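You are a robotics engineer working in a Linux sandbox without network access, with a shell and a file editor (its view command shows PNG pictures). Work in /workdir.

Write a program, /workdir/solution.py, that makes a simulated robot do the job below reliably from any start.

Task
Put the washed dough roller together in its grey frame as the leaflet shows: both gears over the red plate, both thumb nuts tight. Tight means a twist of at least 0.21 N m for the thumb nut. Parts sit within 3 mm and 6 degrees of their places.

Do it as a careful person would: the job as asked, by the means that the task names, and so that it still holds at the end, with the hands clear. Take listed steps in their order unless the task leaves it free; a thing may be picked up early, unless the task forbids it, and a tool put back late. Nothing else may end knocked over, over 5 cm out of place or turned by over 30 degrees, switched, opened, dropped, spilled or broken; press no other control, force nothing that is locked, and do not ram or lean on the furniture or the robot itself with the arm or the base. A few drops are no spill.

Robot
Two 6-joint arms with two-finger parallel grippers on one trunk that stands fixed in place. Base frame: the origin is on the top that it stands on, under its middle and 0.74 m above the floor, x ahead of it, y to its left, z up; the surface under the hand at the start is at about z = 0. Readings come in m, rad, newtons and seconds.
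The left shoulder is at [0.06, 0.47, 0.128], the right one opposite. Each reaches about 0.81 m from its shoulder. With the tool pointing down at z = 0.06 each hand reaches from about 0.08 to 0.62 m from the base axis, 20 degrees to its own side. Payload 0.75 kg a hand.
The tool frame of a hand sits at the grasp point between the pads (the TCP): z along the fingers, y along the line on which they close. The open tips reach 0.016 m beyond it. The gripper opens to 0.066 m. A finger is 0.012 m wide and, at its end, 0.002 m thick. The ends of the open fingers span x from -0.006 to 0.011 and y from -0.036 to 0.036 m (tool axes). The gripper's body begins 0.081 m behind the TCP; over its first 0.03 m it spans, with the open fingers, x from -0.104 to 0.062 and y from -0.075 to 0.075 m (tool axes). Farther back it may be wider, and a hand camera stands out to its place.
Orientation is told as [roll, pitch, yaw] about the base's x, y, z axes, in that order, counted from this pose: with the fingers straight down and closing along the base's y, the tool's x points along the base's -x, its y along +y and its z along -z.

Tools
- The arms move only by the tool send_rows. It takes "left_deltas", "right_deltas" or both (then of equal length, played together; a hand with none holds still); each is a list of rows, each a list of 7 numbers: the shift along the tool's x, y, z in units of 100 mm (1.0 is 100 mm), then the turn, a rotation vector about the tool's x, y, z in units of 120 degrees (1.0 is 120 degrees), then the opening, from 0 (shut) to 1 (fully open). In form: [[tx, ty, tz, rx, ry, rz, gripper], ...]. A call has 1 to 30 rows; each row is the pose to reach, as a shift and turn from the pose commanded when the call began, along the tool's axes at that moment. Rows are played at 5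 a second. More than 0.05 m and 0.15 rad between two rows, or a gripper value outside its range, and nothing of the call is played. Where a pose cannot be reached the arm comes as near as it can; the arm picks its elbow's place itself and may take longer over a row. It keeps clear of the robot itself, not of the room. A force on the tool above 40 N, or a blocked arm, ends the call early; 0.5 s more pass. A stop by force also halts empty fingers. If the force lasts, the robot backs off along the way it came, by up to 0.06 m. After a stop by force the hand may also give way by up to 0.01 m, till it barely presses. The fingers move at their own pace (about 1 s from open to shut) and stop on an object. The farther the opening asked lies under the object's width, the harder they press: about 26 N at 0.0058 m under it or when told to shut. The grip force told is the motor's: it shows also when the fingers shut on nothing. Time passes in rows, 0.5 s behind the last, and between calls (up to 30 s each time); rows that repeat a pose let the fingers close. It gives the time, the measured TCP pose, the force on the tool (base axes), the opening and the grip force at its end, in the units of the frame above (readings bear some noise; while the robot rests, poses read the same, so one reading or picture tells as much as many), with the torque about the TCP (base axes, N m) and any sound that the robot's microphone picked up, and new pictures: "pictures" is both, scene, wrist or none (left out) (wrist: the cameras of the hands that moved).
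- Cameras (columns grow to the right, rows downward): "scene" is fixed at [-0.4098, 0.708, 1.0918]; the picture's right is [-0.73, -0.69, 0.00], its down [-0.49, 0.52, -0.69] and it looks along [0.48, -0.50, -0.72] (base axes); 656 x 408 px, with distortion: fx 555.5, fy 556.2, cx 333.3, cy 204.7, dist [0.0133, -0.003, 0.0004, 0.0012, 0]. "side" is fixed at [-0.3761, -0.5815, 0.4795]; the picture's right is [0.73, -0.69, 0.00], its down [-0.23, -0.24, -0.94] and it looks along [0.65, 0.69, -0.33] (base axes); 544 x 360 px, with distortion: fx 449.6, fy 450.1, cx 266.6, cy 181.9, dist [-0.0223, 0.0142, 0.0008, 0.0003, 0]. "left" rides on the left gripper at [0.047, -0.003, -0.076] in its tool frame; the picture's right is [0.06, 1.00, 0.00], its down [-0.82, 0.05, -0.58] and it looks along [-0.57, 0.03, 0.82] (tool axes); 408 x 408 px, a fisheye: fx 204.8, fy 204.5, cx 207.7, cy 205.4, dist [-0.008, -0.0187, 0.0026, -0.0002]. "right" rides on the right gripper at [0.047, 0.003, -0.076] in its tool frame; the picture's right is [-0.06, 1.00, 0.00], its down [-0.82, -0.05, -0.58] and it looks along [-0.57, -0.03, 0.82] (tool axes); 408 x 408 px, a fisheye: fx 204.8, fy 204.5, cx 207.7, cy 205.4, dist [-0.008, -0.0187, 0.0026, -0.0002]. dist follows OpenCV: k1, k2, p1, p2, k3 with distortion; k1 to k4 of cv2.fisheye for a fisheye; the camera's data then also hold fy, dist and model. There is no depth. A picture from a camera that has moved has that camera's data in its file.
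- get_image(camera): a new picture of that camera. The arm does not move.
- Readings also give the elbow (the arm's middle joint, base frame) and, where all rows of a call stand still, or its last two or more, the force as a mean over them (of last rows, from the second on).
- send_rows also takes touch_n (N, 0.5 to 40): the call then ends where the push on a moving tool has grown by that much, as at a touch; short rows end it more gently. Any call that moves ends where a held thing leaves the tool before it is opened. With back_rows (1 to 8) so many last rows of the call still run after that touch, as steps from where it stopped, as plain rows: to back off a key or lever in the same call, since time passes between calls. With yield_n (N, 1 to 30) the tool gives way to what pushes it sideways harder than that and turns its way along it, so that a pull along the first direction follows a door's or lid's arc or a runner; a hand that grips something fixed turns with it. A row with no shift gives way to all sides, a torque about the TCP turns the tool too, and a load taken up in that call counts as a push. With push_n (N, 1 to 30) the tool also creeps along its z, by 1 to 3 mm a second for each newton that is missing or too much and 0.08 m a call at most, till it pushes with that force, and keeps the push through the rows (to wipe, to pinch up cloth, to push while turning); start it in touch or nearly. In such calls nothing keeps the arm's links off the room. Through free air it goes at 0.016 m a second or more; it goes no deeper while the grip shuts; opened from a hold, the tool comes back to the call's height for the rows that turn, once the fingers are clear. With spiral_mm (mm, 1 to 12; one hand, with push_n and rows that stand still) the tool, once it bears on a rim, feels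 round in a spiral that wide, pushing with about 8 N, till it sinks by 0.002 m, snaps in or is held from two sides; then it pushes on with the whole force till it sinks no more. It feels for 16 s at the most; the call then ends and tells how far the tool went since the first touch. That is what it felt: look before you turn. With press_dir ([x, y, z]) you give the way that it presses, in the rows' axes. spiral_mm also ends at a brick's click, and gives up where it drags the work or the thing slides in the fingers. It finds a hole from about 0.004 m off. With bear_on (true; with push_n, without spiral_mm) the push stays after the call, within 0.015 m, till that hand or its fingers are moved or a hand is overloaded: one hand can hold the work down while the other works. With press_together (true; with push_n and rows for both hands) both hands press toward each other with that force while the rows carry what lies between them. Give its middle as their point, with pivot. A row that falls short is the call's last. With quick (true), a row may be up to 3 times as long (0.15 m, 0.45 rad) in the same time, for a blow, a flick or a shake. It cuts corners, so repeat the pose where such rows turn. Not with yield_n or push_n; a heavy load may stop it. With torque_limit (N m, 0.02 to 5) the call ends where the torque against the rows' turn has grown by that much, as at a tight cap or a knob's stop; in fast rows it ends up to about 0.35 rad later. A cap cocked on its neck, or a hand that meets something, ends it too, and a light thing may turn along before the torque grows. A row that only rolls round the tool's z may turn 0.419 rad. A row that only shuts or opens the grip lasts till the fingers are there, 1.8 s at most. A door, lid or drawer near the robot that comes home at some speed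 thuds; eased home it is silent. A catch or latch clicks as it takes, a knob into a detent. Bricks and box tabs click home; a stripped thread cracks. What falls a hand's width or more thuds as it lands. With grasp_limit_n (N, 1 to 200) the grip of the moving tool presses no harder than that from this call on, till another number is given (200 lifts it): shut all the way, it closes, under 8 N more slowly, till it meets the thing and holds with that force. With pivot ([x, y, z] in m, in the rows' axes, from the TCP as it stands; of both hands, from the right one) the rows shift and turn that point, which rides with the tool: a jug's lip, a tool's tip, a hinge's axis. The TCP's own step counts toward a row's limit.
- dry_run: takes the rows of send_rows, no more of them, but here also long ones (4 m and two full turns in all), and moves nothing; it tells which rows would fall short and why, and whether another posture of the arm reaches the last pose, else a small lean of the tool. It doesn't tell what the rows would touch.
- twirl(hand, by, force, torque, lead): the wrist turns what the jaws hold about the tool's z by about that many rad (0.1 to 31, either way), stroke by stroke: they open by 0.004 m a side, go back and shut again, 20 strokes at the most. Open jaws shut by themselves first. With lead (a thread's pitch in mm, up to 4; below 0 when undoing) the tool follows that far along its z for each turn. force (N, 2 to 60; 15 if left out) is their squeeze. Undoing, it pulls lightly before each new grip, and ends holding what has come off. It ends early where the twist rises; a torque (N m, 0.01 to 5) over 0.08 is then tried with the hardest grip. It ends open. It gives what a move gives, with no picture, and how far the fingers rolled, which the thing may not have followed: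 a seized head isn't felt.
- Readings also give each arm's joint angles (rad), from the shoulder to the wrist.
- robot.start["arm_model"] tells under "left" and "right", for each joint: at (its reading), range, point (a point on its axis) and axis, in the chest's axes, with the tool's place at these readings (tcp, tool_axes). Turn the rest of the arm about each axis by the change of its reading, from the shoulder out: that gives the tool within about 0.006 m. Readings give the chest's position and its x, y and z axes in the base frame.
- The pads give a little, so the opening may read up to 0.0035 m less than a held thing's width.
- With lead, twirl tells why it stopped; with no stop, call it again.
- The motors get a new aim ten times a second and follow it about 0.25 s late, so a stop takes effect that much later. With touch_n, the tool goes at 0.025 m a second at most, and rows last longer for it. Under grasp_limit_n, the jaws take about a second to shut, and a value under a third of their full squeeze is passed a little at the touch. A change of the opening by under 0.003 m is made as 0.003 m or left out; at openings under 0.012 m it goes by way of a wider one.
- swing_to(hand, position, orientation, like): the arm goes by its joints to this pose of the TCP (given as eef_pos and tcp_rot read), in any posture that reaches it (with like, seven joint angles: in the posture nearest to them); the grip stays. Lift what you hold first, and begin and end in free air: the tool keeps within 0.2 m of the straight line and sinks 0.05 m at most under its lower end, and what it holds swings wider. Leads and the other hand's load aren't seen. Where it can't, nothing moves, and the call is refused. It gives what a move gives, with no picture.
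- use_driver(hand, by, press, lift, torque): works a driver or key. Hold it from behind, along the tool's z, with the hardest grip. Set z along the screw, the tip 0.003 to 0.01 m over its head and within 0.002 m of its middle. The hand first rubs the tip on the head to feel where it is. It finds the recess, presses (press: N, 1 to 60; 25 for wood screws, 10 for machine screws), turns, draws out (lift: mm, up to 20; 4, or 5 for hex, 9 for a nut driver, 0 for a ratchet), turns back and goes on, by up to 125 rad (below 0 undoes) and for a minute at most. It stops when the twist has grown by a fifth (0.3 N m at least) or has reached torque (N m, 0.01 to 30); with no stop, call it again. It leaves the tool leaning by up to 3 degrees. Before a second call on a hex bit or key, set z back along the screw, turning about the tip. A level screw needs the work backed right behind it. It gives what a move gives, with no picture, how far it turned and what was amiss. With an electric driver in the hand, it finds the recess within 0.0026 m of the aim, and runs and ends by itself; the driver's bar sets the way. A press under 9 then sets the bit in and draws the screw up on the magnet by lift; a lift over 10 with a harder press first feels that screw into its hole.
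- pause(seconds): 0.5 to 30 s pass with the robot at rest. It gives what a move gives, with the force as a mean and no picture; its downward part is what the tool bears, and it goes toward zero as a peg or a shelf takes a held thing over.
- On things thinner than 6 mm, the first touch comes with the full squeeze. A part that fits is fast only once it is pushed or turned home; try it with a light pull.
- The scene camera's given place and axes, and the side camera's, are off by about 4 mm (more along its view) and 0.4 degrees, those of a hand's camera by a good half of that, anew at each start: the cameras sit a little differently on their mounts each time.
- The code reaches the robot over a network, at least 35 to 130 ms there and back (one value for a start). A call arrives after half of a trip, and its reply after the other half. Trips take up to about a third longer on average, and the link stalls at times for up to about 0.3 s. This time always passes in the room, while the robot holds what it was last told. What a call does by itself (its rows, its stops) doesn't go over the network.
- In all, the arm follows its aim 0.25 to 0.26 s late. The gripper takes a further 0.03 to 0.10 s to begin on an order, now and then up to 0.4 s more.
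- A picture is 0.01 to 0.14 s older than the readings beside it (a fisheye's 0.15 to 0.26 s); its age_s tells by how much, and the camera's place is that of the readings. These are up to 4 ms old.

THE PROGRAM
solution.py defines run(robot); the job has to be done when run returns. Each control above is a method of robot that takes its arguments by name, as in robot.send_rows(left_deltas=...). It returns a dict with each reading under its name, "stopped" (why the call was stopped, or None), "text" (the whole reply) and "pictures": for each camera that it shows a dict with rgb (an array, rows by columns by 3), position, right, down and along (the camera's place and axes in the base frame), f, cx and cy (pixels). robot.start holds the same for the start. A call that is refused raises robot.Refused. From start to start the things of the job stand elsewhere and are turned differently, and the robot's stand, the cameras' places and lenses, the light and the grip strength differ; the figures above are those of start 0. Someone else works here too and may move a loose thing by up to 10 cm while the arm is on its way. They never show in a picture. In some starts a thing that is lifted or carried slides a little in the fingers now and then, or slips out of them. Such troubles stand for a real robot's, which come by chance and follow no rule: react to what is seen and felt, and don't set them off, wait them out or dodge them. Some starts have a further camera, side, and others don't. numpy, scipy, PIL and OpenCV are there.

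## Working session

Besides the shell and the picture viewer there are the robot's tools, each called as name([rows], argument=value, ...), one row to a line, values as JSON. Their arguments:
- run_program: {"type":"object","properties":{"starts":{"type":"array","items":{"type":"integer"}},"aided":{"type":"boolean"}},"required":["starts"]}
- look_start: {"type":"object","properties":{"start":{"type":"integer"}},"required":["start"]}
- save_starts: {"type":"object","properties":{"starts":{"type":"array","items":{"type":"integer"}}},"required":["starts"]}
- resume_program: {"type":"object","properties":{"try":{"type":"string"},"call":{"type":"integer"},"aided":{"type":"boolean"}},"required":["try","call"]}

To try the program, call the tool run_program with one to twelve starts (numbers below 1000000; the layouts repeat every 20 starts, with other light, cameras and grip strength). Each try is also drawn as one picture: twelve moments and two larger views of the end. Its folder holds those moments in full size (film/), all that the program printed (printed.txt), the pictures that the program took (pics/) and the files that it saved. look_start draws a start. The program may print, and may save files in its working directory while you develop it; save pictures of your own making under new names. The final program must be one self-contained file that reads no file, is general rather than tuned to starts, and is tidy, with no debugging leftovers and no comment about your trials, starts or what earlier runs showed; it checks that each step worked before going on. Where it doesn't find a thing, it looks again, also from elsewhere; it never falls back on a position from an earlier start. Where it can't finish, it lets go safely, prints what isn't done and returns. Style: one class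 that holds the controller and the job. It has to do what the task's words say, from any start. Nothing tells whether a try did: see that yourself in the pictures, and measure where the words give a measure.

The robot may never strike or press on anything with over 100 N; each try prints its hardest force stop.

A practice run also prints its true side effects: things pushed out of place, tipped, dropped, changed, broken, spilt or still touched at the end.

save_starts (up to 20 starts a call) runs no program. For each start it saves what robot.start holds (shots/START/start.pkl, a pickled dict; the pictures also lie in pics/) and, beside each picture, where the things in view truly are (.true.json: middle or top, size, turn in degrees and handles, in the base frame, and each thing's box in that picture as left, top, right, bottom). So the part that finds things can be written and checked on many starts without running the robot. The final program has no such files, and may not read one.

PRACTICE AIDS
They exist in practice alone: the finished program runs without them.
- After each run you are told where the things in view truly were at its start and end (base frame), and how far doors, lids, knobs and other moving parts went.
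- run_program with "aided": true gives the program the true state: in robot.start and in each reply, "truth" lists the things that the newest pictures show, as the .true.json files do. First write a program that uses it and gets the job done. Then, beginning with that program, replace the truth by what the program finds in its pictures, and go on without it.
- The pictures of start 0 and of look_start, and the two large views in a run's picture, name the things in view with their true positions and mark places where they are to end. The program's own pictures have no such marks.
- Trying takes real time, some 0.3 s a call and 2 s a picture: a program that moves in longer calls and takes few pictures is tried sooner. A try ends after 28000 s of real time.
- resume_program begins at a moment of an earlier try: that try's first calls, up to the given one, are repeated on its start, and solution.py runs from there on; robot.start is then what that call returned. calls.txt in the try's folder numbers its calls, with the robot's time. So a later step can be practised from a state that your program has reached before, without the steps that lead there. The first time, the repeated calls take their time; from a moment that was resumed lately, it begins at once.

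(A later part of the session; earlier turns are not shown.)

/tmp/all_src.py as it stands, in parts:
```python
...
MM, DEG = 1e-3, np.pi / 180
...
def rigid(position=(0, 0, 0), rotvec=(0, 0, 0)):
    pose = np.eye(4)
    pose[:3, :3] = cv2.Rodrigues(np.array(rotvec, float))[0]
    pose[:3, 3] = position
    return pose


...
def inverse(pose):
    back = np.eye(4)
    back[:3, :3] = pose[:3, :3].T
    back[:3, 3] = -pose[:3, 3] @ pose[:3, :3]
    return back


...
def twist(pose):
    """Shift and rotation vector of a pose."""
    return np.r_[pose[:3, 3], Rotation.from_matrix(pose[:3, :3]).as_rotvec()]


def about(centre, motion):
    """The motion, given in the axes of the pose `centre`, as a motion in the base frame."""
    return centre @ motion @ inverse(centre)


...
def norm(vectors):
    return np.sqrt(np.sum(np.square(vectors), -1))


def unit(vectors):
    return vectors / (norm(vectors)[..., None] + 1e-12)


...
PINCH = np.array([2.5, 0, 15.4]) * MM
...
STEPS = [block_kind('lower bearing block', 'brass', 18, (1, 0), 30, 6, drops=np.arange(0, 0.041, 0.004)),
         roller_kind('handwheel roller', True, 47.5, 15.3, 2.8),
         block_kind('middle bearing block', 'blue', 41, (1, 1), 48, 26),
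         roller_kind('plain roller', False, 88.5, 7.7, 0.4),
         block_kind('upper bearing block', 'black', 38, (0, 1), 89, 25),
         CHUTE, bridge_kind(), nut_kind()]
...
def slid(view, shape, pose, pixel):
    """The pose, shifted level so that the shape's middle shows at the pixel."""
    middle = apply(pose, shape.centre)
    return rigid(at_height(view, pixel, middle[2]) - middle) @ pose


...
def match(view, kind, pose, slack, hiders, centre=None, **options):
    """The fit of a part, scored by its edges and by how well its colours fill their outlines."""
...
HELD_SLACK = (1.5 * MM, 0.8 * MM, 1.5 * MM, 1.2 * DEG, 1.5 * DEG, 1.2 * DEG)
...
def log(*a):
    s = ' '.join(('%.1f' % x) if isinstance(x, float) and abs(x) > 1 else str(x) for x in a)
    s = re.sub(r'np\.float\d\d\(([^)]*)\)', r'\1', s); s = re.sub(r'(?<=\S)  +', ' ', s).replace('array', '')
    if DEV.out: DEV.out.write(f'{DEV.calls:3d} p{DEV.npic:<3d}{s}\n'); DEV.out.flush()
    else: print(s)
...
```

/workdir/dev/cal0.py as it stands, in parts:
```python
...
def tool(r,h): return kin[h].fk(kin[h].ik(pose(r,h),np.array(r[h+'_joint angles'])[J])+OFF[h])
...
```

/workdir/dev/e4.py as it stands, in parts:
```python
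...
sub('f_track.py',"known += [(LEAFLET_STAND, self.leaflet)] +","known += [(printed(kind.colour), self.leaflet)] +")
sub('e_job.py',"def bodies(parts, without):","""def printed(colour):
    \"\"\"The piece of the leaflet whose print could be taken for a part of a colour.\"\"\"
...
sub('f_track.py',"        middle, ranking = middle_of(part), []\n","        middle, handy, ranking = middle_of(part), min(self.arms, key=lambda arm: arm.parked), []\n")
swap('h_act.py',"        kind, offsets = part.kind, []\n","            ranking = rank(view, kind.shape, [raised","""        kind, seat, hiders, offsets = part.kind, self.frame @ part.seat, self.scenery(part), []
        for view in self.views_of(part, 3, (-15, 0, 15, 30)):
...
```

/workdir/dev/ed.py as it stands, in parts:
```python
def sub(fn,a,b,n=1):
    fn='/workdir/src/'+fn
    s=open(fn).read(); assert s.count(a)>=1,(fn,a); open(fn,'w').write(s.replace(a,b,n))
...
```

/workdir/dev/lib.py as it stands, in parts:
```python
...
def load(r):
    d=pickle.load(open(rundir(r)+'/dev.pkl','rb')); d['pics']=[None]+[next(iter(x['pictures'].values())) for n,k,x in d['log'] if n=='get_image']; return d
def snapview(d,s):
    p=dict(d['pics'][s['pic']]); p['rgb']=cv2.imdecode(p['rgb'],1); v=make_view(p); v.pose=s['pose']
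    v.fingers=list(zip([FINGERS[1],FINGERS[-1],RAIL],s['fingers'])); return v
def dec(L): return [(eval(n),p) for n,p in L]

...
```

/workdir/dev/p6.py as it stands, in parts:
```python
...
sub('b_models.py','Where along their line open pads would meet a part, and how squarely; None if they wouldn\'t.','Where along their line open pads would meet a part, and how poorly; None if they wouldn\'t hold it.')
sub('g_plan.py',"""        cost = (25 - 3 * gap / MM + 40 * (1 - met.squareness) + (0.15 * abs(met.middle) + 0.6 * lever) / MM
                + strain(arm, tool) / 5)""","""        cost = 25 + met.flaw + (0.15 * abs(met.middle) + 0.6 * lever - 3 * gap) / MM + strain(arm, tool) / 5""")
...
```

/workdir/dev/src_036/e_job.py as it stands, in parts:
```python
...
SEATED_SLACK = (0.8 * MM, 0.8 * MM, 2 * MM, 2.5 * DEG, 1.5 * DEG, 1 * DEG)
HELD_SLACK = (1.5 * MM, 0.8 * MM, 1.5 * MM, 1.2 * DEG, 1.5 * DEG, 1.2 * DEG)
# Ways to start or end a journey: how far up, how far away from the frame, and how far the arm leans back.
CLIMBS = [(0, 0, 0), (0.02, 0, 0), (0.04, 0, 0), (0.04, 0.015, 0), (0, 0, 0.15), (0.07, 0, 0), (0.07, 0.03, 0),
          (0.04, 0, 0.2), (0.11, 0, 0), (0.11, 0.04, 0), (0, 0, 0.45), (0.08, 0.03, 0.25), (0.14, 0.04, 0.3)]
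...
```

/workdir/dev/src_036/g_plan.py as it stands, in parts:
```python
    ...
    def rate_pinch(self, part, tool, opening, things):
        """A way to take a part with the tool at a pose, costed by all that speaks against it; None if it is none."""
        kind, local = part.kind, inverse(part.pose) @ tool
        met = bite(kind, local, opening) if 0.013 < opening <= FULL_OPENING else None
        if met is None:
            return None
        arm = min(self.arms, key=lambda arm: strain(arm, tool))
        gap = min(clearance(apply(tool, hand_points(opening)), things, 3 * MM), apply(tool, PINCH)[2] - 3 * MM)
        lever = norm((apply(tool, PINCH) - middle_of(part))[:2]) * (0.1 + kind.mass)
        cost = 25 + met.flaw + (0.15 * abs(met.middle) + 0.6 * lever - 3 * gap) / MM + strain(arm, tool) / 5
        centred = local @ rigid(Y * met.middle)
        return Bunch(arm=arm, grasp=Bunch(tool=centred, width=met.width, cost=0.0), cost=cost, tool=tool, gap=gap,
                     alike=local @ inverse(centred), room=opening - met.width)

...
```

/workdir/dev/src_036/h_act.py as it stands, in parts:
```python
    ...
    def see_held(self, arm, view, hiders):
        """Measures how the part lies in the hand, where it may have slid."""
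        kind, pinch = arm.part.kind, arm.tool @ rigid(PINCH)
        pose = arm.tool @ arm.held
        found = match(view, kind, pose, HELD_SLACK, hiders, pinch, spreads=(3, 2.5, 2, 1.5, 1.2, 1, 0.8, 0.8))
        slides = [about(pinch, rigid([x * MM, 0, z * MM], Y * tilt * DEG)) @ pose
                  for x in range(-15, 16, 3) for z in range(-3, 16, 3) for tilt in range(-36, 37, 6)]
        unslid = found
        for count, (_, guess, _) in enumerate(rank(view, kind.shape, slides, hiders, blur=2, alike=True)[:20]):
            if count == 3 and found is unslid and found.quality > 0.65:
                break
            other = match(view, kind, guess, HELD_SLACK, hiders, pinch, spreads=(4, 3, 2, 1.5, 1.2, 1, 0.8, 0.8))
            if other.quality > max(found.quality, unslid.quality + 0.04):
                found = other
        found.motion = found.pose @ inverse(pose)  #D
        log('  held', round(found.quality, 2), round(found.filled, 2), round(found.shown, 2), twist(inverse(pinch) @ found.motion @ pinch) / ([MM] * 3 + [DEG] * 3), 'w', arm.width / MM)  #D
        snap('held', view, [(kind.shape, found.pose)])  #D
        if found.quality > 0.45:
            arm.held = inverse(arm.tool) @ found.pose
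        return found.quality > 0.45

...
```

```bash
cd /workdir/dev && cat > t64.py <<'EOF'
"""refit of held parts with the pose squared to the pads"""
from lib import *
import re,collections
rows=collections.defaultdict(list)
def squared(held,k):
    if k in(1,3,7):
        ax=held[:3,0 if k!=7 else 2]; want=unit(ax*[1,0,1]); r=np.cross(ax,want)
    else:
        a=np.abs(held[1,:3]).argmax(); v=held[:3,a]*np.sign(held[1,a]); r=np.cross(v,Y)
    return about(rigid(PINCH),rigid(rotvec=r))@held
SL={'old':HELD_SLACK,'a':(1.5*MM,.8*MM,1.5*MM,.3*DEG,1.5*DEG,.6*DEG),'b':(1.5*MM,.8*MM,1.5*MM,.2*DEG,.8*DEG,.4*DEG)}
for run in sorted(glob.glob('/workdir/runs/028_*')+glob.glob('/workdir/runs/036_*')):
    d=load(run.split('/')[-1]); res={}
    for l in open(run+'/log.txt'):
        if 'entered' in l:
            n=[float(x) for x in re.findall(r'-?\d+\.\d*',l[8:])]; res[int(l[5:8])]=-n[2]<n[6]-5
    prev=None
    for s in d['snaps']:
        if s['tag']!='held': continue
        k=int(s['things'][0][0][6]); tool=s['fingers'][2]; loc=inverse(tool)@s['things'][0][1]
        if s['pic'] in res and k not in(1,3,5) and prev and prev[0]==k and s['pic']-1 not in res:
            seat=[t for t in d['snaps'] if t['pic']==s['pic'] and t['tag']=='seat'][0]
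            v=snapview(d,s); out=[]
            if norm((loc-prev[1])[:3,3])<2*MM:
                for nm,sl in SL.items():
                    st=prev[1] if nm=='old' else squared(prev[1],k)
                    f=match(v,STEPS[k],tool@st,sl,dec(seat['hiders']),tool@rigid(PINCH),spreads=(3,2.5,2,1.5,1.2,1,.8,.8))
                    h=inverse(tool)@f.pose
                    out.append([f.quality,*((f.pose-tool@st)[:2,3]/MM),h[1,3]/MM,*(twist(h@inverse(st))[3:]/DEG)])
                rows[k].append(out)
                if not res[s['pic']]: print(run[-8:],s['pic'],k,np.array(out)[:2].ravel())
        prev=k,loc
for k,R in sorted(rows.items()):
    R=np.array(R); print(STEPS[k].name,len(R))
    for i,nm in enumerate(SL): print('  ',nm,R[:,i,0].mean().round(4),'sd',R[:,i,1:].std(0),'max',np.abs(R[:,i,1:]).max(0))
EOF
python t64.py
```

```text
start141 102 7 [ 0.79  0.12 -0.16  0.09  0.89 -0.73  0.1   0.78 -0.02 -0.08  0.16  0.08 -0.58 -0.06]
start143 77 6 [ 0.83  0.01  0.05  0.29 -0.09  0.02  0.03  0.83 -0.    0.05  0.28 -0.03  0.02  0.01]
start143 84 7 [ 0.76  0.24 -0.04 -0.2   0.33  1.06  0.14  0.76  0.2   0.01 -0.26  0.02  0.99  0.02]
start143 92 7 [ 0.75  0.11  0.04  0.29  1.11 -0.22 -0.08  0.77  0.06  0.11  0.28  0.09 -0.12 -0.05]
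start147 78 7 [ 0.78  0.02  0.11  0.06 -0.2   0.77  0.09  0.78  0.02  0.12  0.06 -0.01  0.77  0.02]
start151 40 2 [ 0.81  0.95 -1.6   1.8  -2.17  1.17 -0.72  0.8   0.78 -0.01  0.01 -0.09  0.98  0.07]
start155 79 6 [ 0.81 -0.02  0.01  0.15  0.12 -0.04 -0.05  0.81 -0.02  0.01  0.17  0.24 -0.04  0.01]
start157 76 6 [ 0.83  0.02 -0.05  0.26 -0.1  -0.03 -0.    0.83  0.   -0.06  0.28  0.31 -0.03  0.09]
start159 76 7 [ 0.77 -0.23 -0.2   0.19  1.04  0.49 -0.38  0.77 -0.25  0.03  0.42  0.14  0.54 -0.04]
lower bearing block 48
   old 0.794 sd [ 0.21  0.09  0.24  0.26  0.59  0.19] max [ 0.57  0.24  0.68  0.61  3.57  0.72]
   a 0.794 sd [ 0.22  0.11  0.21  0.14  0.6   0.24] max [ 0.61  0.47  0.51  0.44  3.62  0.5 ]
   b 0.7936 sd [ 0.2   0.12  0.21  0.07  0.5   0.2 ] max [ 0.62  0.47  0.49  0.23  2.98  0.44]
middle bearing block 44
   old 0.7954 sd [ 0.28  0.3   0.5   0.4   0.37  0.19] max [ 0.95  1.6   1.8   2.17  1.17  0.72]
   a 0.7934 sd [ 0.27  0.11  0.26  0.24  0.36  0.17] max [ 0.9   0.29  0.66  0.65  1.15  0.32]
   b 0.7927 sd [ 0.18  0.08  0.24  0.15  0.21  0.15] max [ 0.51  0.27  0.59  0.41  0.58  0.29]
upper bearing block 45
   old 0.7761 sd [ 0.25  0.28  0.45  0.43  0.29  0.14] max [ 0.73  1.23  1.83  1.84  0.96  0.53]
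   a 0.7745 sd [ 0.21  0.11  0.28  0.21  0.25  0.17] max [ 0.61  0.32  0.74  0.65  0.69  0.32]
   b 0.7755 sd [ 0.17  0.08  0.26  0.13  0.18  0.15] max [ 0.52  0.2   0.74  0.41  0.54  0.3 ]
bridge bar 23
   old 0.8136 sd [ 0.03  0.11  0.17  0.13  0.08  0.06] max [ 0.11  0.28  0.63  0.32  0.24  0.17]
   a 0.8135 sd [ 0.04  0.11  0.17  0.17  0.08  0.1 ] max [ 0.14  0.29  0.62  0.42  0.24  0.31]
   b 0.8131 sd [ 0.04  0.11  0.17  0.11  0.08  0.09] max [ 0.12  0.29  0.61  0.26  0.23  0.25]
thumb nut 47
   old 0.7806 sd [ 0.26  0.12  0.3   0.58  1.03  0.14] max [ 0.67  0.3   0.95  1.59  4.69  0.38]
   a 0.7799 sd [ 0.24  0.14  0.32  0.07  1.01  0.04] max [ 0.66  0.31  1.    0.22  4.71  0.13]
   b 0.7778 sd [ 0.17  0.14  0.33  0.03  0.59  0.02] max [ 0.4   0.34  1.01  0.1   2.52  0.06]
```

```bash
cd /workdir/dev && python - <<'EOF'
from ed import *
sub('e_job.py',"""HELD_SLACK = (1.5 * MM, 0.8 * MM, 1.5 * MM, 1.2 * DEG, 1.5 * DEG, 1.2 * DEG)
""","""HELD_SLACK = (1.5 * MM, 0.8 * MM, 1.5 * MM, 1.2 * DEG, 1.5 * DEG, 1.2 * DEG)
SQUARE_SLACK = (1.5 * MM, 0.8 * MM, 1.5 * MM, 0.25 * DEG, 1.3 * DEG, 0.5 * DEG)
""")
sub('h_act.py',"""        \"\"\"Measures how the part lies in the hand, where it may have slid.\"\"\"
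        kind, pinch = arm.part.kind, arm.tool @ rigid(PINCH)
        pose = arm.tool @ arm.held
        found = match(view, kind, pose, HELD_SLACK,""","""        \"\"\"Measures how the part lies in the hand. It may slide, but a seating grasp keeps it square to the pads.\"\"\"
        kind, pinch = arm.part.kind, arm.tool @ rigid(PINCH)
        pose, slack = arm.tool @ arm.held, HELD_SLACK
        if arm.grasp.seats:
            squaring = rigid(rotvec=np.cross((arm.held @ arm.grasp.tool)[:3, 1], Y))
            pose, slack = about(pinch, squaring) @ pose, SQUARE_SLACK
        found = match(view, kind, pose, slack,""")
sub('h_act.py',"other = match(view, kind, guess, HELD_SLACK,","other = match(view, kind, guess, slack,")
sub('g_plan.py',"""        return Bunch(arm=arm, grasp=Bunch(tool=centred, width=met.width, cost=0.0), cost=cost, tool=tool, gap=gap,
                     alike=local @ inverse(centred), room=opening - met.width)""","""        return Bunch(arm=arm, grasp=Bunch(tool=centred, width=met.width, cost=0.0, seats=False), cost=cost,
                     tool=tool, gap=gap, alike=local @ inverse(centred), room=opening - met.width)""")
EOF
cd .. && DROP=0.7 ONLY='[4,5,6,7]' python build.py dev
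```

```text
2412 lines
```

run_program(starts=[25,27,37,39,40,42], aided=true)

```text
start 25: the program ran to its end; ended at 1802 s after 681 calls; force stops 0; side effects: none; picture: runs/037_start25/film.png
truly, at the start (base frame, m): lower bearing block middle [0.23, -0.327, 0.009], turned 158.0 degrees; lower bearing block middle [0.464, -0.49, 0.009], turned -113.0 degrees; middle bearing block middle [0.463, -0.402, 0.021], turned -66.0 degrees; middle bearing block middle [0.194, -0.188, 0.021], turned -125.0 degrees; upper bearing block middle [0.552, -0.362, 0.019], turned -59.0 degrees; upper bearing block middle [0.373, -0.405, 0.019], turned 140.0 degrees; handwheel roller middle [0.163, 0.159, 0.036], turned -89.0 degrees; plain roller middle [0.253, 0.168, 0.036], turned -89.0 degrees; dough chute middle [0.516, 0.232, 0.017], turned -38.0 degrees; dough chute middle [0.369, -0.302, 0.017], turned 163.0 degrees; bridge bar middle [0.461, -0.034, 0.006], turned -89.0 degrees; thumb nut middle [0.461, 0.139, 0.008], turned 4.0 degrees; thumb nut middle [0.133, -0.287, 0.008], turned -146.0 degrees; roller rest middle [0.207, 0.174, 0.02], turned -89.0 degrees
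truly, at the end (base frame, m): lower bearing block middle [0.32, -0.015, 0.039], turned 90.0 degrees; lower bearing block middle [0.32, -0.145, 0.039], turned 90.0 degrees; middle bearing block middle [0.32, -0.145, 0.069], turned -90.0 degrees; middle bearing block middle [0.32, -0.015, 0.069], turned -90.0 degrees; upper bearing block middle [0.32, -0.145, 0.108], turned 90.0 degrees; upper bearing block middle [0.511, 0.043, 0.018], turned -172.0 degrees; handwheel roller middle [0.32, -0.094, 0.048], turned -90.0 degrees; plain roller middle [0.32, -0.086, 0.089], turned -90.0 degrees; dough chute middle [0.516, 0.232, 0.017], turned -38.0 degrees; dough chute middle [0.369, -0.302, 0.017], turned 163.0 degrees; bridge bar middle [0.46, -0.034, 0.006], turned -88.0 degrees; thumb nut middle [0.461, 0.139, 0.008], turned 4.0 degrees; thumb nut middle [0.133, -0.287, 0.008], turned -146.0 degrees; roller rest middle [0.207, 0.174, 0.02], turned -89.0 degrees
The upper bearing block slipped out of the fingers.
Not done: no upper bearing block was found that a hand can take. Still to set in: upper bearing block, dough chute, bridge bar, thumb nut.
calls 681 pics 235 cpu 515

start 27: the program ran to its end; ended at 805 s after 338 calls; force stops 0; side effects: none; picture: runs/037_start27/film.png
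truly, at the start (base frame, m): lower bearing block middle [0.199, 0.103, 0.009], turned 121.0 degrees; lower bearing block middle [0.173, -0.054, 0.009], turned 27.0 degrees; middle bearing block middle [0.415, -0.209, 0.021], turned -71.0 degrees; middle bearing block middle [0.431, -0.352, 0.021], turned 172.0 degrees; upper bearing block middle [0.358, 0.147, 0.019], turned 25.0 degrees; upper bearing block middle [0.635, -0.249, 0.019], turned 36.0 degrees; handwheel roller middle [0.329, 0.341, 0.036], turned -126.0 degrees; plain roller middle [0.407, 0.295, 0.036], turned -126.0 degrees; dough chute middle [0.448, 0.14, 0.017], turned 180.0 degrees; dough chute middle [0.318, -0.298, 0.017], turned -77.0 degrees; bridge bar middle [0.456, 0.018, 0.006], turned -87.0 degrees; thumb nut middle [0.58, 0.316, 0.008], turned 82.0 degrees; thumb nut middle [0.2, -0.141, 0.008], turned 66.0 degrees; dough roller leaflet middle [0.62, 0.026, 0.133], turned -90.0 degrees; roller rest middle [0.374, 0.327, 0.02], turned -126.0 degrees
truly, at the end (base frame, m): lower bearing block middle [0.32, 0.085, 0.039], turned -90.0 degrees; lower bearing block middle [0.32, -0.045, 0.039], turned -90.0 degrees; middle bearing block middle [0.32, -0.045, 0.069], turned 90.0 degrees; middle bearing block middle [0.32, 0.085, 0.069], turned -90.0 degrees; upper bearing block middle [0.012, 0.286, 0.011], turned 4.0 degrees; upper bearing block middle [0.635, -0.249, 0.019], turned 36.0 degrees; handwheel roller middle [0.32, 0.006, 0.048], turned -90.0 degrees; plain roller middle [0.32, 0.014, 0.089], turned -90.0 degrees; dough chute middle [0.448, 0.14, 0.017], turned 180.0 degrees; dough chute middle [0.318, -0.298, 0.017], turned -77.0 degrees; bridge bar middle [0.456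, 0.018, 0.006], turned -87.0 degrees; thumb nut middle [0.58, 0.316, 0.008], turned 82.0 degrees; thumb nut middle [0.2, -0.141, 0.008], turned 66.0 degrees; roller rest middle [0.372, 0.328, 0.02], turned -126.0 degrees
The upper bearing block slipped out of the fingers.
Not done: row 1 steps farther than a row can; nothing moved. Still to set in: upper bearing block, dough chute, bridge bar, thumb nut.
calls 338 pics 93 cpu 174

start 37: the program ran to its end; ended at 2041 s after 1071 calls; force stops 0; side effects: none; picture: runs/037_start37/film.png
truly, at the start (base frame, m): lower bearing block middle [0.094, -0.059, 0.009], turned 155.0 degrees; lower bearing block middle [0.252, -0.35, 0.009], turned -124.0 degrees; middle bearing block middle [0.403, -0.393, 0.021], turned 141.0 degrees; middle bearing block middle [0.292, -0.407, 0.021], turned -86.0 degrees; upper bearing block middle [0.394, -0.231, 0.019], turned 105.0 degrees; upper bearing block middle [0.509, -0.325, 0.019], turned 180.0 degrees; handwheel roller middle [0.142, 0.249, 0.036], turned -116.0 degrees; plain roller middle [0.227, 0.217, 0.036], turned -116.0 degrees; dough chute middle [0.468, 0.383, 0.017], turned -117.0 degrees; dough chute middle [0.187, -0.219, 0.017], turned 173.0 degrees; bridge bar middle [0.414, -0.019, 0.006], turned 81.0 degrees; thumb nut middle [0.456, 0.258, 0.008], turned 19.0 degrees; thumb nut middle [0.335, -0.319, 0.008], turned -7.0 degrees; roller rest middle [0.188, 0.243, 0.02], turned -116.0 degrees
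truly, at the end (base frame, m): lower bearing block middle [0.27, 0.035, 0.039], turned 90.0 degrees; lower bearing block middle [0.27, -0.095, 0.039], turned 90.0 degrees; middle bearing block middle [0.27, 0.035, 0.069], turned 89.0 degrees; middle bearing block middle [0.27, -0.095, 0.069], turned 90.0 degrees; upper bearing block middle [0.27, -0.095, 0.108], turned 90.0 degrees; upper bearing block middle [0.27, 0.035, 0.108], turned -90.0 degrees; handwheel roller middle [0.27, -0.044, 0.048], turned -90.0 degrees; plain roller middle [0.27, -0.036, 0.089], turned -90.0 degrees; dough chute middle [0.217, -0.03, 0.063], turned -90.0 degrees; dough chute middle [0.323, -0.03, 0.063], turned 90.0 degrees; bridge bar middle [0.271, -0.03, 0.134], turned 90.0 degrees; thumb nut middle [0.243, 0.035, 0.148], turned -164.0 degrees; thumb nut middle [0.297, -0.095, 0.148], turned 154.0 degrees; roller rest middle [0.188, 0.243, 0.02], turned -116.0 degrees
The upper bearing block slipped out of the fingers.
The dough chute slipped out of the fingers.
The dough chute slipped out of the fingers.
The bridge bar slipped out of the fingers.
The thumb nut slipped out of the fingers.
The thumb nut slipped out of the fingers.
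Done. The thumb nuts took 0.36 and 0.30 N m.
calls 1071 pics 181 cpu 301

start 39: the program ran to its end; ended at 4312 s after 2235 calls; force stops 0; side effects: none; picture: runs/037_start39/film.png
truly, at the start (base frame, m): lower bearing block middle [0.2, 0.069, 0.009], turned -68.0 degrees; lower bearing block middle [0.537, -0.312, 0.009], turned 65.0 degrees; middle bearing block middle [0.474, -0.147, 0.021], turned 56.0 degrees; middle bearing block middle [0.132, -0.145, 0.021], turned -71.0 degrees; upper bearing block middle [0.413, -0.178, 0.019], turned 82.0 degrees; upper bearing block middle [0.496, -0.224, 0.019], turned 30.0 degrees; handwheel roller middle [0.197, 0.316, 0.036], turned -109.0 degrees; plain roller middle [0.285, 0.296, 0.036], turned -109.0 degrees; dough chute middle [0.486, 0.302, 0.017], turned -93.0 degrees; dough chute middle [0.333, -0.297, 0.017], turned 124.0 degrees; bridge bar middle [0.467, 0.02, 0.006], turned -90.0 degrees; thumb nut middle [0.494, 0.155, 0.008], turned 165.0 degrees; thumb nut middle [0.343, -0.151, 0.008], turned -30.0 degrees; roller rest middle [0.244, 0.316, 0.02], turned -109.0 degrees; dough roller leaflet middle [0.634, 0.02, 0.133], turned -90.0 degrees
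truly, at the end (base frame, m): lower bearing block middle [0.32, 0.085, 0.039], turned 90.0 degrees; lower bearing block middle [0.32, -0.045, 0.039], turned 90.0 degrees; middle bearing block middle [0.32, 0.085, 0.069], turned 90.0 degrees; middle bearing block middle [0.32, -0.045, 0.069], turned -90.0 degrees; upper bearing block middle [0.32, 0.085, 0.108], turned 90.0 degrees; upper bearing block middle [0.32, -0.045, 0.108], turned 90.0 degrees; handwheel roller middle [0.32, 0.006, 0.048], turned -90.0 degrees; plain roller middle [0.319, 0.014, 0.089], turned -90.0 degrees; dough chute middle [0.373, 0.02, 0.063], turned -90.0 degrees; dough chute middle [0.267, 0.02, 0.063], turned 90.0 degrees; bridge bar middle [0.321, 0.019, 0.134], turned -90.0 degrees; thumb nut middle [0.293, 0.085, 0.148], turned 111.0 degrees; thumb nut middle [0.158, -0.399, 0.008], turned -30.0 degrees; roller rest middle [0.246, 0.318, 0.02], turned -107.0 degrees
The upper bearing block slipped out of the fingers.
The upper bearing block slipped out of the fingers.
The dough chute slipped out of the fingers.
The dough chute slipped out of the fingers.
The thumb nut slipped out of the fingers.
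The thumb nut slipped out of the fingers.
The thumb nut slipped out of the fingers.
Not done: the parts would not go in. Still to set in: thumb nut.
calls 2235 pics 472 cpu 787

start 40: the program ran to its end; ended at 1964 s after 941 calls; force stops 0; side effects: none; picture: runs/037_start40/film.png
truly, at the start (base frame, m): lower bearing block middle [0.151, 0.135, 0.009], turned 105.0 degrees; lower bearing block middle [0.443, -0.132, 0.009], turned 74.0 degrees; middle bearing block middle [0.109, -0.023, 0.021], turned -29.0 degrees; middle bearing block middle [0.127, -0.113, 0.021], turned 94.0 degrees; upper bearing block middle [0.138, 0.071, 0.019], turned 54.0 degrees; upper bearing block middle [0.512, -0.27, 0.019], turned 116.0 degrees; handwheel roller middle [0.142, 0.269, 0.036], turned -76.0 degrees; plain roller middle [0.227, 0.299, 0.036], turned -76.0 degrees; dough chute middle [0.396, 0.149, 0.017], turned -129.0 degrees; dough chute middle [0.35, -0.195, 0.017], turned -93.0 degrees; bridge bar middle [0.412, -0.015, 0.006], turned -87.0 degrees; thumb nut middle [0.599, 0.288, 0.008], turned 32.0 degrees; thumb nut middle [0.188, -0.162, 0.008], turned 17.0 degrees; roller rest middle [0.181, 0.294, 0.02], turned -76.0 degrees; dough roller leaflet middle [0.577, 0.006, 0.133], turned -90.0 degrees
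truly, at the end (base frame, m): lower bearing block middle [0.27, 0.085, 0.039], turned -90.0 degrees; middle bearing block middle [0.27, 0.085, 0.069], turned -90.0 degrees; middle bearing block middle [0.27, -0.045, 0.069], turned 90.0 degrees; upper bearing block middle [0.27, 0.085, 0.108], turned 89.0 degrees; upper bearing block middle [0.27, -0.045, 0.108], turned 90.0 degrees; handwheel roller middle [0.27, 0.005, 0.048], turned -90.0 degrees; plain roller middle [0.27, 0.014, 0.089], turned -90.0 degrees; dough chute middle [0.217, 0.02, 0.063], turned 90.0 degrees; dough chute middle [0.323, 0.02, 0.063], turned -90.0 degrees; bridge bar middle [0.271, 0.02, 0.134], turned -90.0 degrees; thumb nut middle [0.243, 0.085, 0.148], turned -85.0 degrees; thumb nut middle [0.297, -0.045, 0.148], turned -125.0 degrees; roller rest middle [0.182, 0.294, 0.02], turned -76.0 degrees
The upper bearing block slipped out of the fingers.
The upper bearing block slipped out of the fingers.
The dough chute slipped out of the fingers.
The thumb nut slipped out of the fingers.
Done. The thumb nuts took 0.35 and 0.38 N m.
calls 941 pics 174 cpu 332

start 42: the program ran to its end; ended at 1377 s after 799 calls; force stops 0; side effects: none; picture: runs/037_start42/film.png
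truly, at the start (base frame, m): lower bearing block middle [0.352, -0.111, 0.009], turned 27.0 degrees; lower bearing block middle [0.245, -0.1, 0.009], turned -8.0 degrees; middle bearing block middle [0.088, -0.039, 0.021], turned -107.0 degrees; middle bearing block middle [0.411, -0.106, 0.021], turned -154.0 degrees; upper bearing block middle [0.266, -0.247, 0.019], turned -35.0 degrees; upper bearing block middle [0.358, -0.189, 0.019], turned -81.0 degrees; handwheel roller middle [0.215, 0.35, 0.036], turned -93.0 degrees; plain roller middle [0.305, 0.354, 0.036], turned -93.0 degrees; dough chute middle [0.439, 0.259, 0.017], turned 62.0 degrees; dough chute middle [0.485, -0.132, 0.017], turned -96.0 degrees; bridge bar middle [0.468, 0.103, 0.006], turned 87.0 degrees; thumb nut middle [0.585, 0.378, 0.008], turned 162.0 degrees; thumb nut middle [0.431, -0.032, 0.008], turned 71.0 degrees; roller rest middle [0.259, 0.362, 0.02], turned -93.0 degrees; dough roller leaflet middle [0.631, 0.064, 0.133], turned -90.0 degrees
truly, at the end (base frame, m): lower bearing block middle [0.32, 0.005, 0.039], turned 90.0 degrees; lower bearing block middle [0.32, 0.135, 0.039], turned -90.0 degrees; middle bearing block middle [0.32, 0.135, 0.069], turned -90.0 degrees; middle bearing block middle [0.32, 0.005, 0.069], turned 90.0 degrees; upper bearing block middle [0.32, 0.005, 0.108], turned 91.0 degrees; upper bearing block middle [0.32, 0.135, 0.108], turned -90.0 degrees; handwheel roller middle [0.32, 0.055, 0.048], turned -90.0 degrees; plain roller middle [0.32, 0.064, 0.089], turned -90.0 degrees; dough chute middle [0.373, 0.07, 0.063], turned 90.0 degrees; dough chute middle [0.267, 0.07, 0.063], turned -90.0 degrees; bridge bar middle [0.319, 0.07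, 0.134], turned -90.0 degrees; thumb nut middle [0.293, 0.135, 0.148], turned 156.0 degrees; thumb nut middle [0.347, 0.005, 0.148], turned 42.0 degrees; roller rest middle [0.259, 0.362, 0.02], turned -93.0 degrees
The upper bearing block slipped out of the fingers.
The dough chute slipped out of the fingers.
The thumb nut slipped out of the fingers.
Done. The thumb nuts took 0.34 and 0.33 N m.
calls 799 pics 112 cpu 138
```

```bash
cd /workdir && grep -v 'settle\|CHECKPOINT\|rise\|pressed\|  frame' runs/037_start27/log.txt | tail -32 | cut -c1-260
```

```text
286 p73 ! inspect upper bearing block [ 378.6 738.3 18.3] 5 0.22 (([ 373.2, 705.1, 13. ]), ([ 0., 0., 1.]))
298 p78   lumps [(30, ([ 607.6, 664.4, 11.8])), (14, ([ 611. , 714.5, 44.5])), (3, ([ 596.7, 726. , 44.7])), (3, ([ 599. , 679.3, 37.7])), (2, ([ 599. , 726. , 64.5]))]
298 p78 ! inspect upper bearing block [ 487.2 760.3 11.6] 5 0.2 (([ 474.3, 774.5, 8.2]), ([-0., 1., 0.]))
308 p82   lumps [(323, ([ 296.1, 20.2, 47.7])), (8, ([ 313.8, 110.9, 12.9])), (6, ([259.5, -13.7, 108.8])), (4, ([270. , -30. , 64.5])), (4, ([ 284. , 68. , 43.5]))]
308 p82 ! inspect upper bearing block [ 50.9 22.7 33. ] 4 0.32 (([ 14. , 17.1, 48.9]), ([-1., 0., -0.]))
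324 p90   check plain roller 0.72 0.87 0.72 0.91 [-1.5 -0. 1.5 0.1 -0. -0.1]
327 p91   check plain roller 0.72 0.0 0.57 0.73 [-0.7 2. -0.6 -0.4 0.4 0.1]
330 p92   check plain roller 0.69 0.59 0.69 0.66 [ 0.1 0.8 0.1 0.1 -0.2 0.8]
330 p92 PLAN upper bearing block left from [ -7. 284.6 11.5] to [ 65. 0.] via (([ 140., 0.]), ([ 0., 0., 1.])) cost 25.4=7.2+0.7+12.0 tilt 60 drop 0.0
334 p93   close look 0.81 [ -0. -0.5 39.4 -179.8 0. -0. ] z -0.8
335 p93    > send_rows left hand out of reach, approached as far as the arm can: row 18 (row 18: the arm would meet the robot's body; short by 0.003 m and 0.14 rad)
335 p93 STOP send_rows left hand out of reach, approached as far as the arm can: row 18 (row 18: the arm would meet the robot's body; short by 0.003 m and 0.14 rad) at [ 13.6 352.8 109.3] w 66.0
336 p93 GIVE UP if not self.command(arm, 'send_rows', **{arm.name + '_deltas': deltas}):
           ~~~~~~~~~~~~^^^^^^^^^^^^^^^^^^^^^^^^^^^^^^^^^^^^^^^^^^^^^^^^^^^^
  File "solution.py", line 1131, in command
    reply = getattr(self.robot, name)(**arguments)
  File "solution.py", line 2359, in call
    r = getattr(s.r, name)(**k); s.keep(name, k, r); return r
           ~~~~~~~~~~~~^^
Refused: row 1 steps farther than a row can; nothing moved

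337 p93 ! swing refused 68, in call
           ~~~~~~~~~~~~^^
Refused: it found no way there; nothing moved
```

```bash
cd /workdir && grep -A200 'DROP' runs/037_start25/log.txt | grep -v 'settle\|CHECKPOINT\|rise\|pressed\|  frame\|lumps' | cut -c1-170 | head -40; grep leaflet runs/037_start25/log.txt
```

```text
237 p51 ! DROP upper bearing block [-31.1 34.8 161.1]
239 p51    > send_rows heard: thud
239 p51 SLIP upper bearing block [350.6 -49.8 161.8]
280 p70 ! inspect upper bearing block [289.6 -82.4 46. ] 5 0.53 (([287.8, -84.1, 34. ]), ([ 0.1, -1. , 0.1]))
293 p75 ! inspect upper bearing block [ 324.8 -768.8 15.4] 5 0.33 (([ 316.8, -748. , 10.5]), ([-1., -0., 0.]))
304 p80 ! inspect upper bearing block [ 323.2 -199.4 8.7] 5 0.4 (([ 329.4, -183.5, 4.5]), ([-1., -0., -0.]))
311 p83 ! inspect upper bearing block [-13.6 -54.8 28.2] 3 0.31 (([ -4. , -43.4, 24.1]), ([-1., 0., 0.]))
342 p97   check plain roller 0.67 0.86 0.67 0.92 [ 0.7 0.4 0.1 0.3 -0.6 -0.1]
342 p97 PLAN upper bearing block right from [ 546.9 -361.2 0. ] to [ 65. 0.] via None cost 5.9=0.3+5.6+0.0 tilt 20 drop 0.0
345 p98   close look 0.53 [-1.7 0.5 -0. 0. 0. -0.6] z -1.5
350 p98   gripped 22.1 [-0.2 0.2 -1.1 0.1 -0.2 -0.4]
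352 p99   held 0.8 0.95 0.87 [-0. 0.4 -0.7 0.1 0.6 -0.4] w 22.1
355 p100  held 0.76 0.96 0.87 [ 0.2 0. -0.8 0. -0.7 -0.4] w 22.1
357 p100  entered [ -0.3 -0.5 -27.2 -0. 0.1 -0. ] entry 39.0
359 p100  seated [ 0.1 0.2 -0.9 -0.4 0.2 0.1]
364 p101  check upper bearing block 0.74 0.68 0.72 0.71 [ 0.7 0.1 0.5 -0.2 0.8 0.1]
364 p101PLAN upper bearing block left from [ 462.4 855.2 0. ] to [-65. 0.] via None cost 7.2=2.6+4.6+0.0 tilt 30 drop 0.0
367 p102  unlist upper bearing block [ 462.4 855.2] 0.34 0.52 0.21
367 p102  close look 0.54 [ 0. 0. 0. 0. 0. 0.] z False
367 p102PLAN upper bearing block right from [ 507.6 58. 0. ] to [-65. 0.] via None cost 8.2=2.0+6.2+0.0 tilt 40 drop 0.0
371 p103  unlist upper bearing block [ 507.6 58. ] 0.41 0.51 0.28
371 p103  close look 0.5 [ 0. 0. 0. 0. 0. 0.] z False
386 p109! inspect upper bearing block [ 507.6 58. 19. ] 4 0.44 (([ 510.9, 47.5, 26. ]), ([-1., 0., -0.]))
386 p109PLAN upper bearing block left from [ 490.6 40.2 11.5] to [-65. 0.] via (([116.5, -90.5]), ([-1., 0., 0.])) cost 99.4=5.0+1.2+12.0 tilt 40 drop 0.0
389 p110  unlist upper bearing block [ 490.6 40.2] 0.43 0.97 0.38
389 p110  close look 0.56 [ 0. 0. 0. 0. 0. 0.] z False
402 p116! inspect upper bearing block [ 485.4 61. 18.2] 4 0.37 (([ 506.2, 44.2, 12.2]), ([-1., -0., -0.]))
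402 p116PLAN upper bearing block right from [ 512. 47.9 38. ] to [-65. 0.] via (([116.5, -90.5]), ([ 0., 1., 0.])) cost 28.6=14.4+2.3+5.0 tilt 50 drop 0.0
407 p117  unlist upper bearing block [ 512. 47.9] 0.4 0.78 0.4
407 p117  close look 0.51 [ 0. 0. 0. 0. 0. 0.] z False
422 p123! inspect upper bearing block [ 494.5 47.8 19.2] 4 0.62 (([ 506.8, 43.5, 19.2]), ([-0.9, 0.4, 0. ]))
422 p123NO PLAN upper bearing block 0 [] [24]
464 p141! inspect upper bearing block [ 473.2 584.5 25.3] 5 0.18 (([ 479.1, 565.6, 12.4]), ([-0., 0., 1.]))
477 p146! inspect upper bearing block [290.2 -78.9 43.6] 5 0.51 (([285.8, -86.5, 66.6]), ([-0., 1., -0.]))
490 p151! inspect upper bearing block [ 432.1 595.7 29.7] 5 0.17 (([ 415.5, 634.6, 17.1]), ([-1., 0., 0.]))
501 p156! inspect upper bearing block [ 323.7 1.1 13.2] 5 0.0 False
541 p174! inspect upper bearing block [288.5 -89.8 45.7] 5 0.49 (([286.8, -92.6, 68.8]), ([ 0. , -1. , 0.3]))
554 p179! inspect upper bearing block [ 325.3 -768.2 15.1] 5 0.33 (([ 323.8, -749.2, 6.8]), ([-1., -0., -0.]))
554 p179NO PLAN upper bearing block 0 [] [24]
565 p184  unlist upper bearing block [ 249.6 -132.5] 0.45 0.24 0.24
  9 p3  leaflet [ 534.3 -85.4 2.8 1.1 0.5 -1569.1] [(0.68, 0.84), (0.75, 0.2), (0.7, 0.84)]
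```

```bash
cd /workdir && grep -A2000 'DROP thumb' runs/037_start39/log.txt | grep -v 'settle\|CHECKPOINT\|rise\|pressed\|  frame\|lumps\|check' | cut -c1-150 | head -70
```

```text
542 p132! DROP thumb nut [ 79.9 15.7 228.8]
544 p132   > send_rows heard: thud, thud
544 p132SLIP thumb nut [339.2 -56.4 230.6]
588 p151PLAN thumb nut left from [ 495.9 160.1 0. ] to [-65. -27.] via None cost 1.0=0.0+1.0+0.0 tilt 0 drop 0.0
590 p152  close look 0.83 [ -1.1 0.3 -0. 0. -0. -11.2] z -0.2
596 p152  gripped 26.9 [ 0.1 0.5 0.1 -0.1 0. 0. ]
598 p153  held 0.78 0.9 0.71 [-0.8 0.3 -0.1 0. 0.7 0. ] w 26.9
600 p154  held 0.77 0.95 0.71 [ 0.1 0.1 -0.1 0.1 0.4 0. ] w 26.9
605 p154  entered [ 0.3 -0.2 -7. -0.1 0.1 0. ] entry 16.0
735 p154  screwed 0.321 base 0.07 h -0.54 strained 0.6
740 p155PLAN thumb nut right from [ 545.2 -176.3 15. ] to [ 65. 27.] via (([136. , -53.1]), ([-1., 0., 0.])) cost 83.6=2.0+0.3+0.0 tilt 20 drop 0.0
744 p156  close look 0.82 [ 0. -0.5 -0.8 1.1 0. -0. ] z -3.8
749 p156  gripped 26.9 [ 0. -0.4 -0.2 0. -0.1 0.1]
751 p157  held 0.84 0.91 0.75 [ 0.5 0.2 -2.2 0.2 -1.7 0.1] w 26.9
754 p158  held 0.85 0.86 0.76 [ 0.1 0. -0.1 -0. 0. -0.1] w 26.9
756 p158  set down [ 0.3 -1.2 0.9 -0.2 -0. 0.2]
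759 p158PLAN thumb nut right from [136. -53.1 15. ] to [ 65. 27.] via (([140., -60.]), ([ 0., 0., 1.])) cost 7.1=1.2+1.8+0.0 tilt 40 drop 0.0
762 p159  close look 0.6 [ 0. -0.9 1.4 -0.3 -0. -0. ] z -4.5
767 p159  gripped 26.9 [ 0.7 0.5 0.5 0.6 -0.4 -0.1]
769 p160  held 0.77 0.55 0.77 [ 1. -0.1 0.9 0.2 -0.8 -0. ] w 26.9
772 p161  held 0.77 0.76 0.76 [-0.5 -0.2 1.2 -0. -0.1 0.1] w 26.9
774 p161  set down [-0.9 -1.3 1.4 -0.5 0.3 0.1]
777 p161PLAN thumb nut right from [140. -60. 0.] to [ 65. 27.] via None cost 4.1=0.0+4.1+0.0 tilt 0 drop 0.0
779 p162  close look 0.81 [-2.5 -1.3 0. 0. 0. -6.1] z -1.2
784 p162  gripped 26.9 [-0.3 0.6 -0.4 0.4 0.1 0.1]
785 p162STOP send_rows stopped in row 6 (right hand): the held thing left the tool; the commanded pose is now the measured one at [142.7 -61.1 64.2] w
785 p162SLIP thumb nut [142.6 -60.7 43.9]
790 p164  route short by 6.2 ends [16.9, 17.7] gap 15.8
793 p165PLAN thumb nut right from [142.9 -62.1 0. ] to [ 65. 27.] via None cost 4.1=0.0+4.1+0.0 tilt 0 drop 0.0
793 p165  route short by 4.5 ends [19.2, 4.0] gap 20.6
796 p166  close look 0.78 [ 0.8 0.2 0. 0. 0. -5.8] z -1.3
801 p166  gripped 28.8 [ 0.2 0.5 0.8 0.4 -0.2 -0.1]
803 p167  held 0.77 0.91 0.91 [ 0.5 0.1 -0.9 -0. 1. 0. ] w 28.8
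805 p167! DROP thumb nut [ 74.8 -16.1 223.7]
807 p167   > send_rows heard: thud
807 p167SLIP thumb nut [308. -51.5 224.5]
824 p175  route short by 7.2 ends [16.3, 17.7] gap 15.3
827 p176PLAN thumb nut right from [ 166.1 -397.2 0. ] to [ 65. 27.] via (([140., -60.]), ([ 0., 0., 1.])) cost 5.7=0.9+0.7+0.0 tilt 30 drop 0.0
828 p176   > send_rows right hand out of reach, approached as far as the arm can: row 21 (row 21: the arm would meet the robot's body; short by 0.006 
828 p176STOP send_rows right hand out of reach, approached as far as the arm can: row 21 (row 21: the arm would meet the robot's body; short by 0.006 
829 p176   > send_rows right hand out of reach, approached as far as the arm can: row 1 (row 1: the arm would meet the robot's body; short by 0.034 m 
829 p176STOP send_rows right hand out of reach, approached as far as the arm can: row 1 (row 1: the arm would meet the robot's body; short by 0.034 m 
830 p177  close look 0.86 [-1.4 -0.2 -0. -0. 0. -9.6] z -1.9
832 p177   > send_rows right hand out of reach, approached as far as the arm can: row 1 (row 1: the arm would meet the robot's body; short by 0.01 m a
832 p177STOP send_rows right hand out of reach, approached as far as the arm can: row 1 (row 1: the arm would meet the robot's body; short by 0.01 m a
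834 p177   > send_rows right hand out of reach, approached as far as the arm can: row 1 (row 1: the arm would meet the robot's body; short by 0.011 m 
834 p177STOP send_rows right hand out of reach, approached as far as the arm can: row 1 (row 1: the arm would meet the robot's body; short by 0.011 m 
836 p177   > send_rows right hand out of reach, approached as far as the arm can: row 1 (row 1: the arm would meet the robot's body; short by 0.025 m 
836 p177STOP send_rows right hand out of reach, approached as far as the arm can: row 1 (row 1: the arm would meet the robot's body; short by 0.025 m 
838 p177   > send_rows right hand out of reach, approached as far as the arm can: row 1 (row 1: the arm would meet the robot's body; short by 0.024 m 
838 p177STOP send_rows right hand out of reach, approached as far as the arm can: row 1 (row 1: the arm would meet the robot's body; short by 0.024 m 
840 p177   > send_rows right hand out of reach, approached as far as the arm can: row 1 (row 1: the arm would meet the robot's body; short by 0.025 m 
840 p177STOP send_rows right hand out of reach, approached as far as the arm can: row 1 (row 1: the arm would meet the robot's body; short by 0.025 m 
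842 p177   > send_rows right hand out of reach, approached as far as the arm can: row 1 (row 1: the arm would meet the robot's body; short by 0.024 m 
842 p177STOP send_rows right hand out of reach, approached as far as the arm can: row 1 (row 1: the arm would meet the robot's body; short by 0.024 m 
844 p177   > send_rows right hand out of reach, approached as far as the arm can: row 1 (row 1: the arm would meet the robot's body; short by 0.022 m 
844 p177STOP send_rows right hand out of reach, approached as far as the arm can: row 1 (row 1: the arm would meet the robot's body; short by 0.022 m 
844 p177! no grip [ 0.3 12.3 -74.7 0.5 0.4 -9. ]
864 p183   > send_rows right hand out of reach, approached as far as the arm can: row 13 (row 13: the arm would meet the robot's body; short by 0.007 
864 p183STOP send_rows right hand out of reach, approached as far as the arm can: row 13 (row 13: the arm would meet the robot's body; short by 0.007 
865 p184! inspect thumb nut [ 164.7 -397.4 8. ] 5 0.44 (([ 165.1, -397.6, 6.1]), ([ 0., -0., 1.]))
865 p184PLAN thumb nut right from [ 164.5 -399. 0. ] to [ 65. 27.] via (([140., -60.]), ([ 0., 0., 1.])) cost 5.9=1.1+0.7+0.0 tilt 30 drop 0.0
867 p184   > send_rows right hand out of reach, approached as far as the arm can: row 3 (row 3: the arm would meet the robot's body; short by 0.016 m 
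867 p184STOP send_rows right hand out of reach, approached as far as the arm can: row 3 (row 3: the arm would meet the robot's body; short by 0.016 m 
868 p185  close look 0.81 [-0.8 1.9 0. -0. -0. -1.6] z -1.7
870 p185   > send_rows right hand out of reach, approached as far as the arm can: row 1 (row 1: the arm would meet the robot's body; short by 0.011 m 
870 p185STOP send_rows right hand out of reach, approached as far as the arm can: row 1 (row 1: the arm would meet the robot's body; short by 0.011 m 
872 p185   > send_rows right hand out of reach, approached as far as the arm can: row 1 (row 1: the arm would meet the robot's body; short by 0.011 m 
872 p185STOP send_rows right hand out of reach, approached as far as the arm can: row 1 (row 1: the arm would meet the robot's body; short by 0.011 m 
874 p185   > send_rows right hand out of reach, approached as far as the arm can: row 1 (row 1: the arm would meet the robot's body; short by 0.023 m 
```

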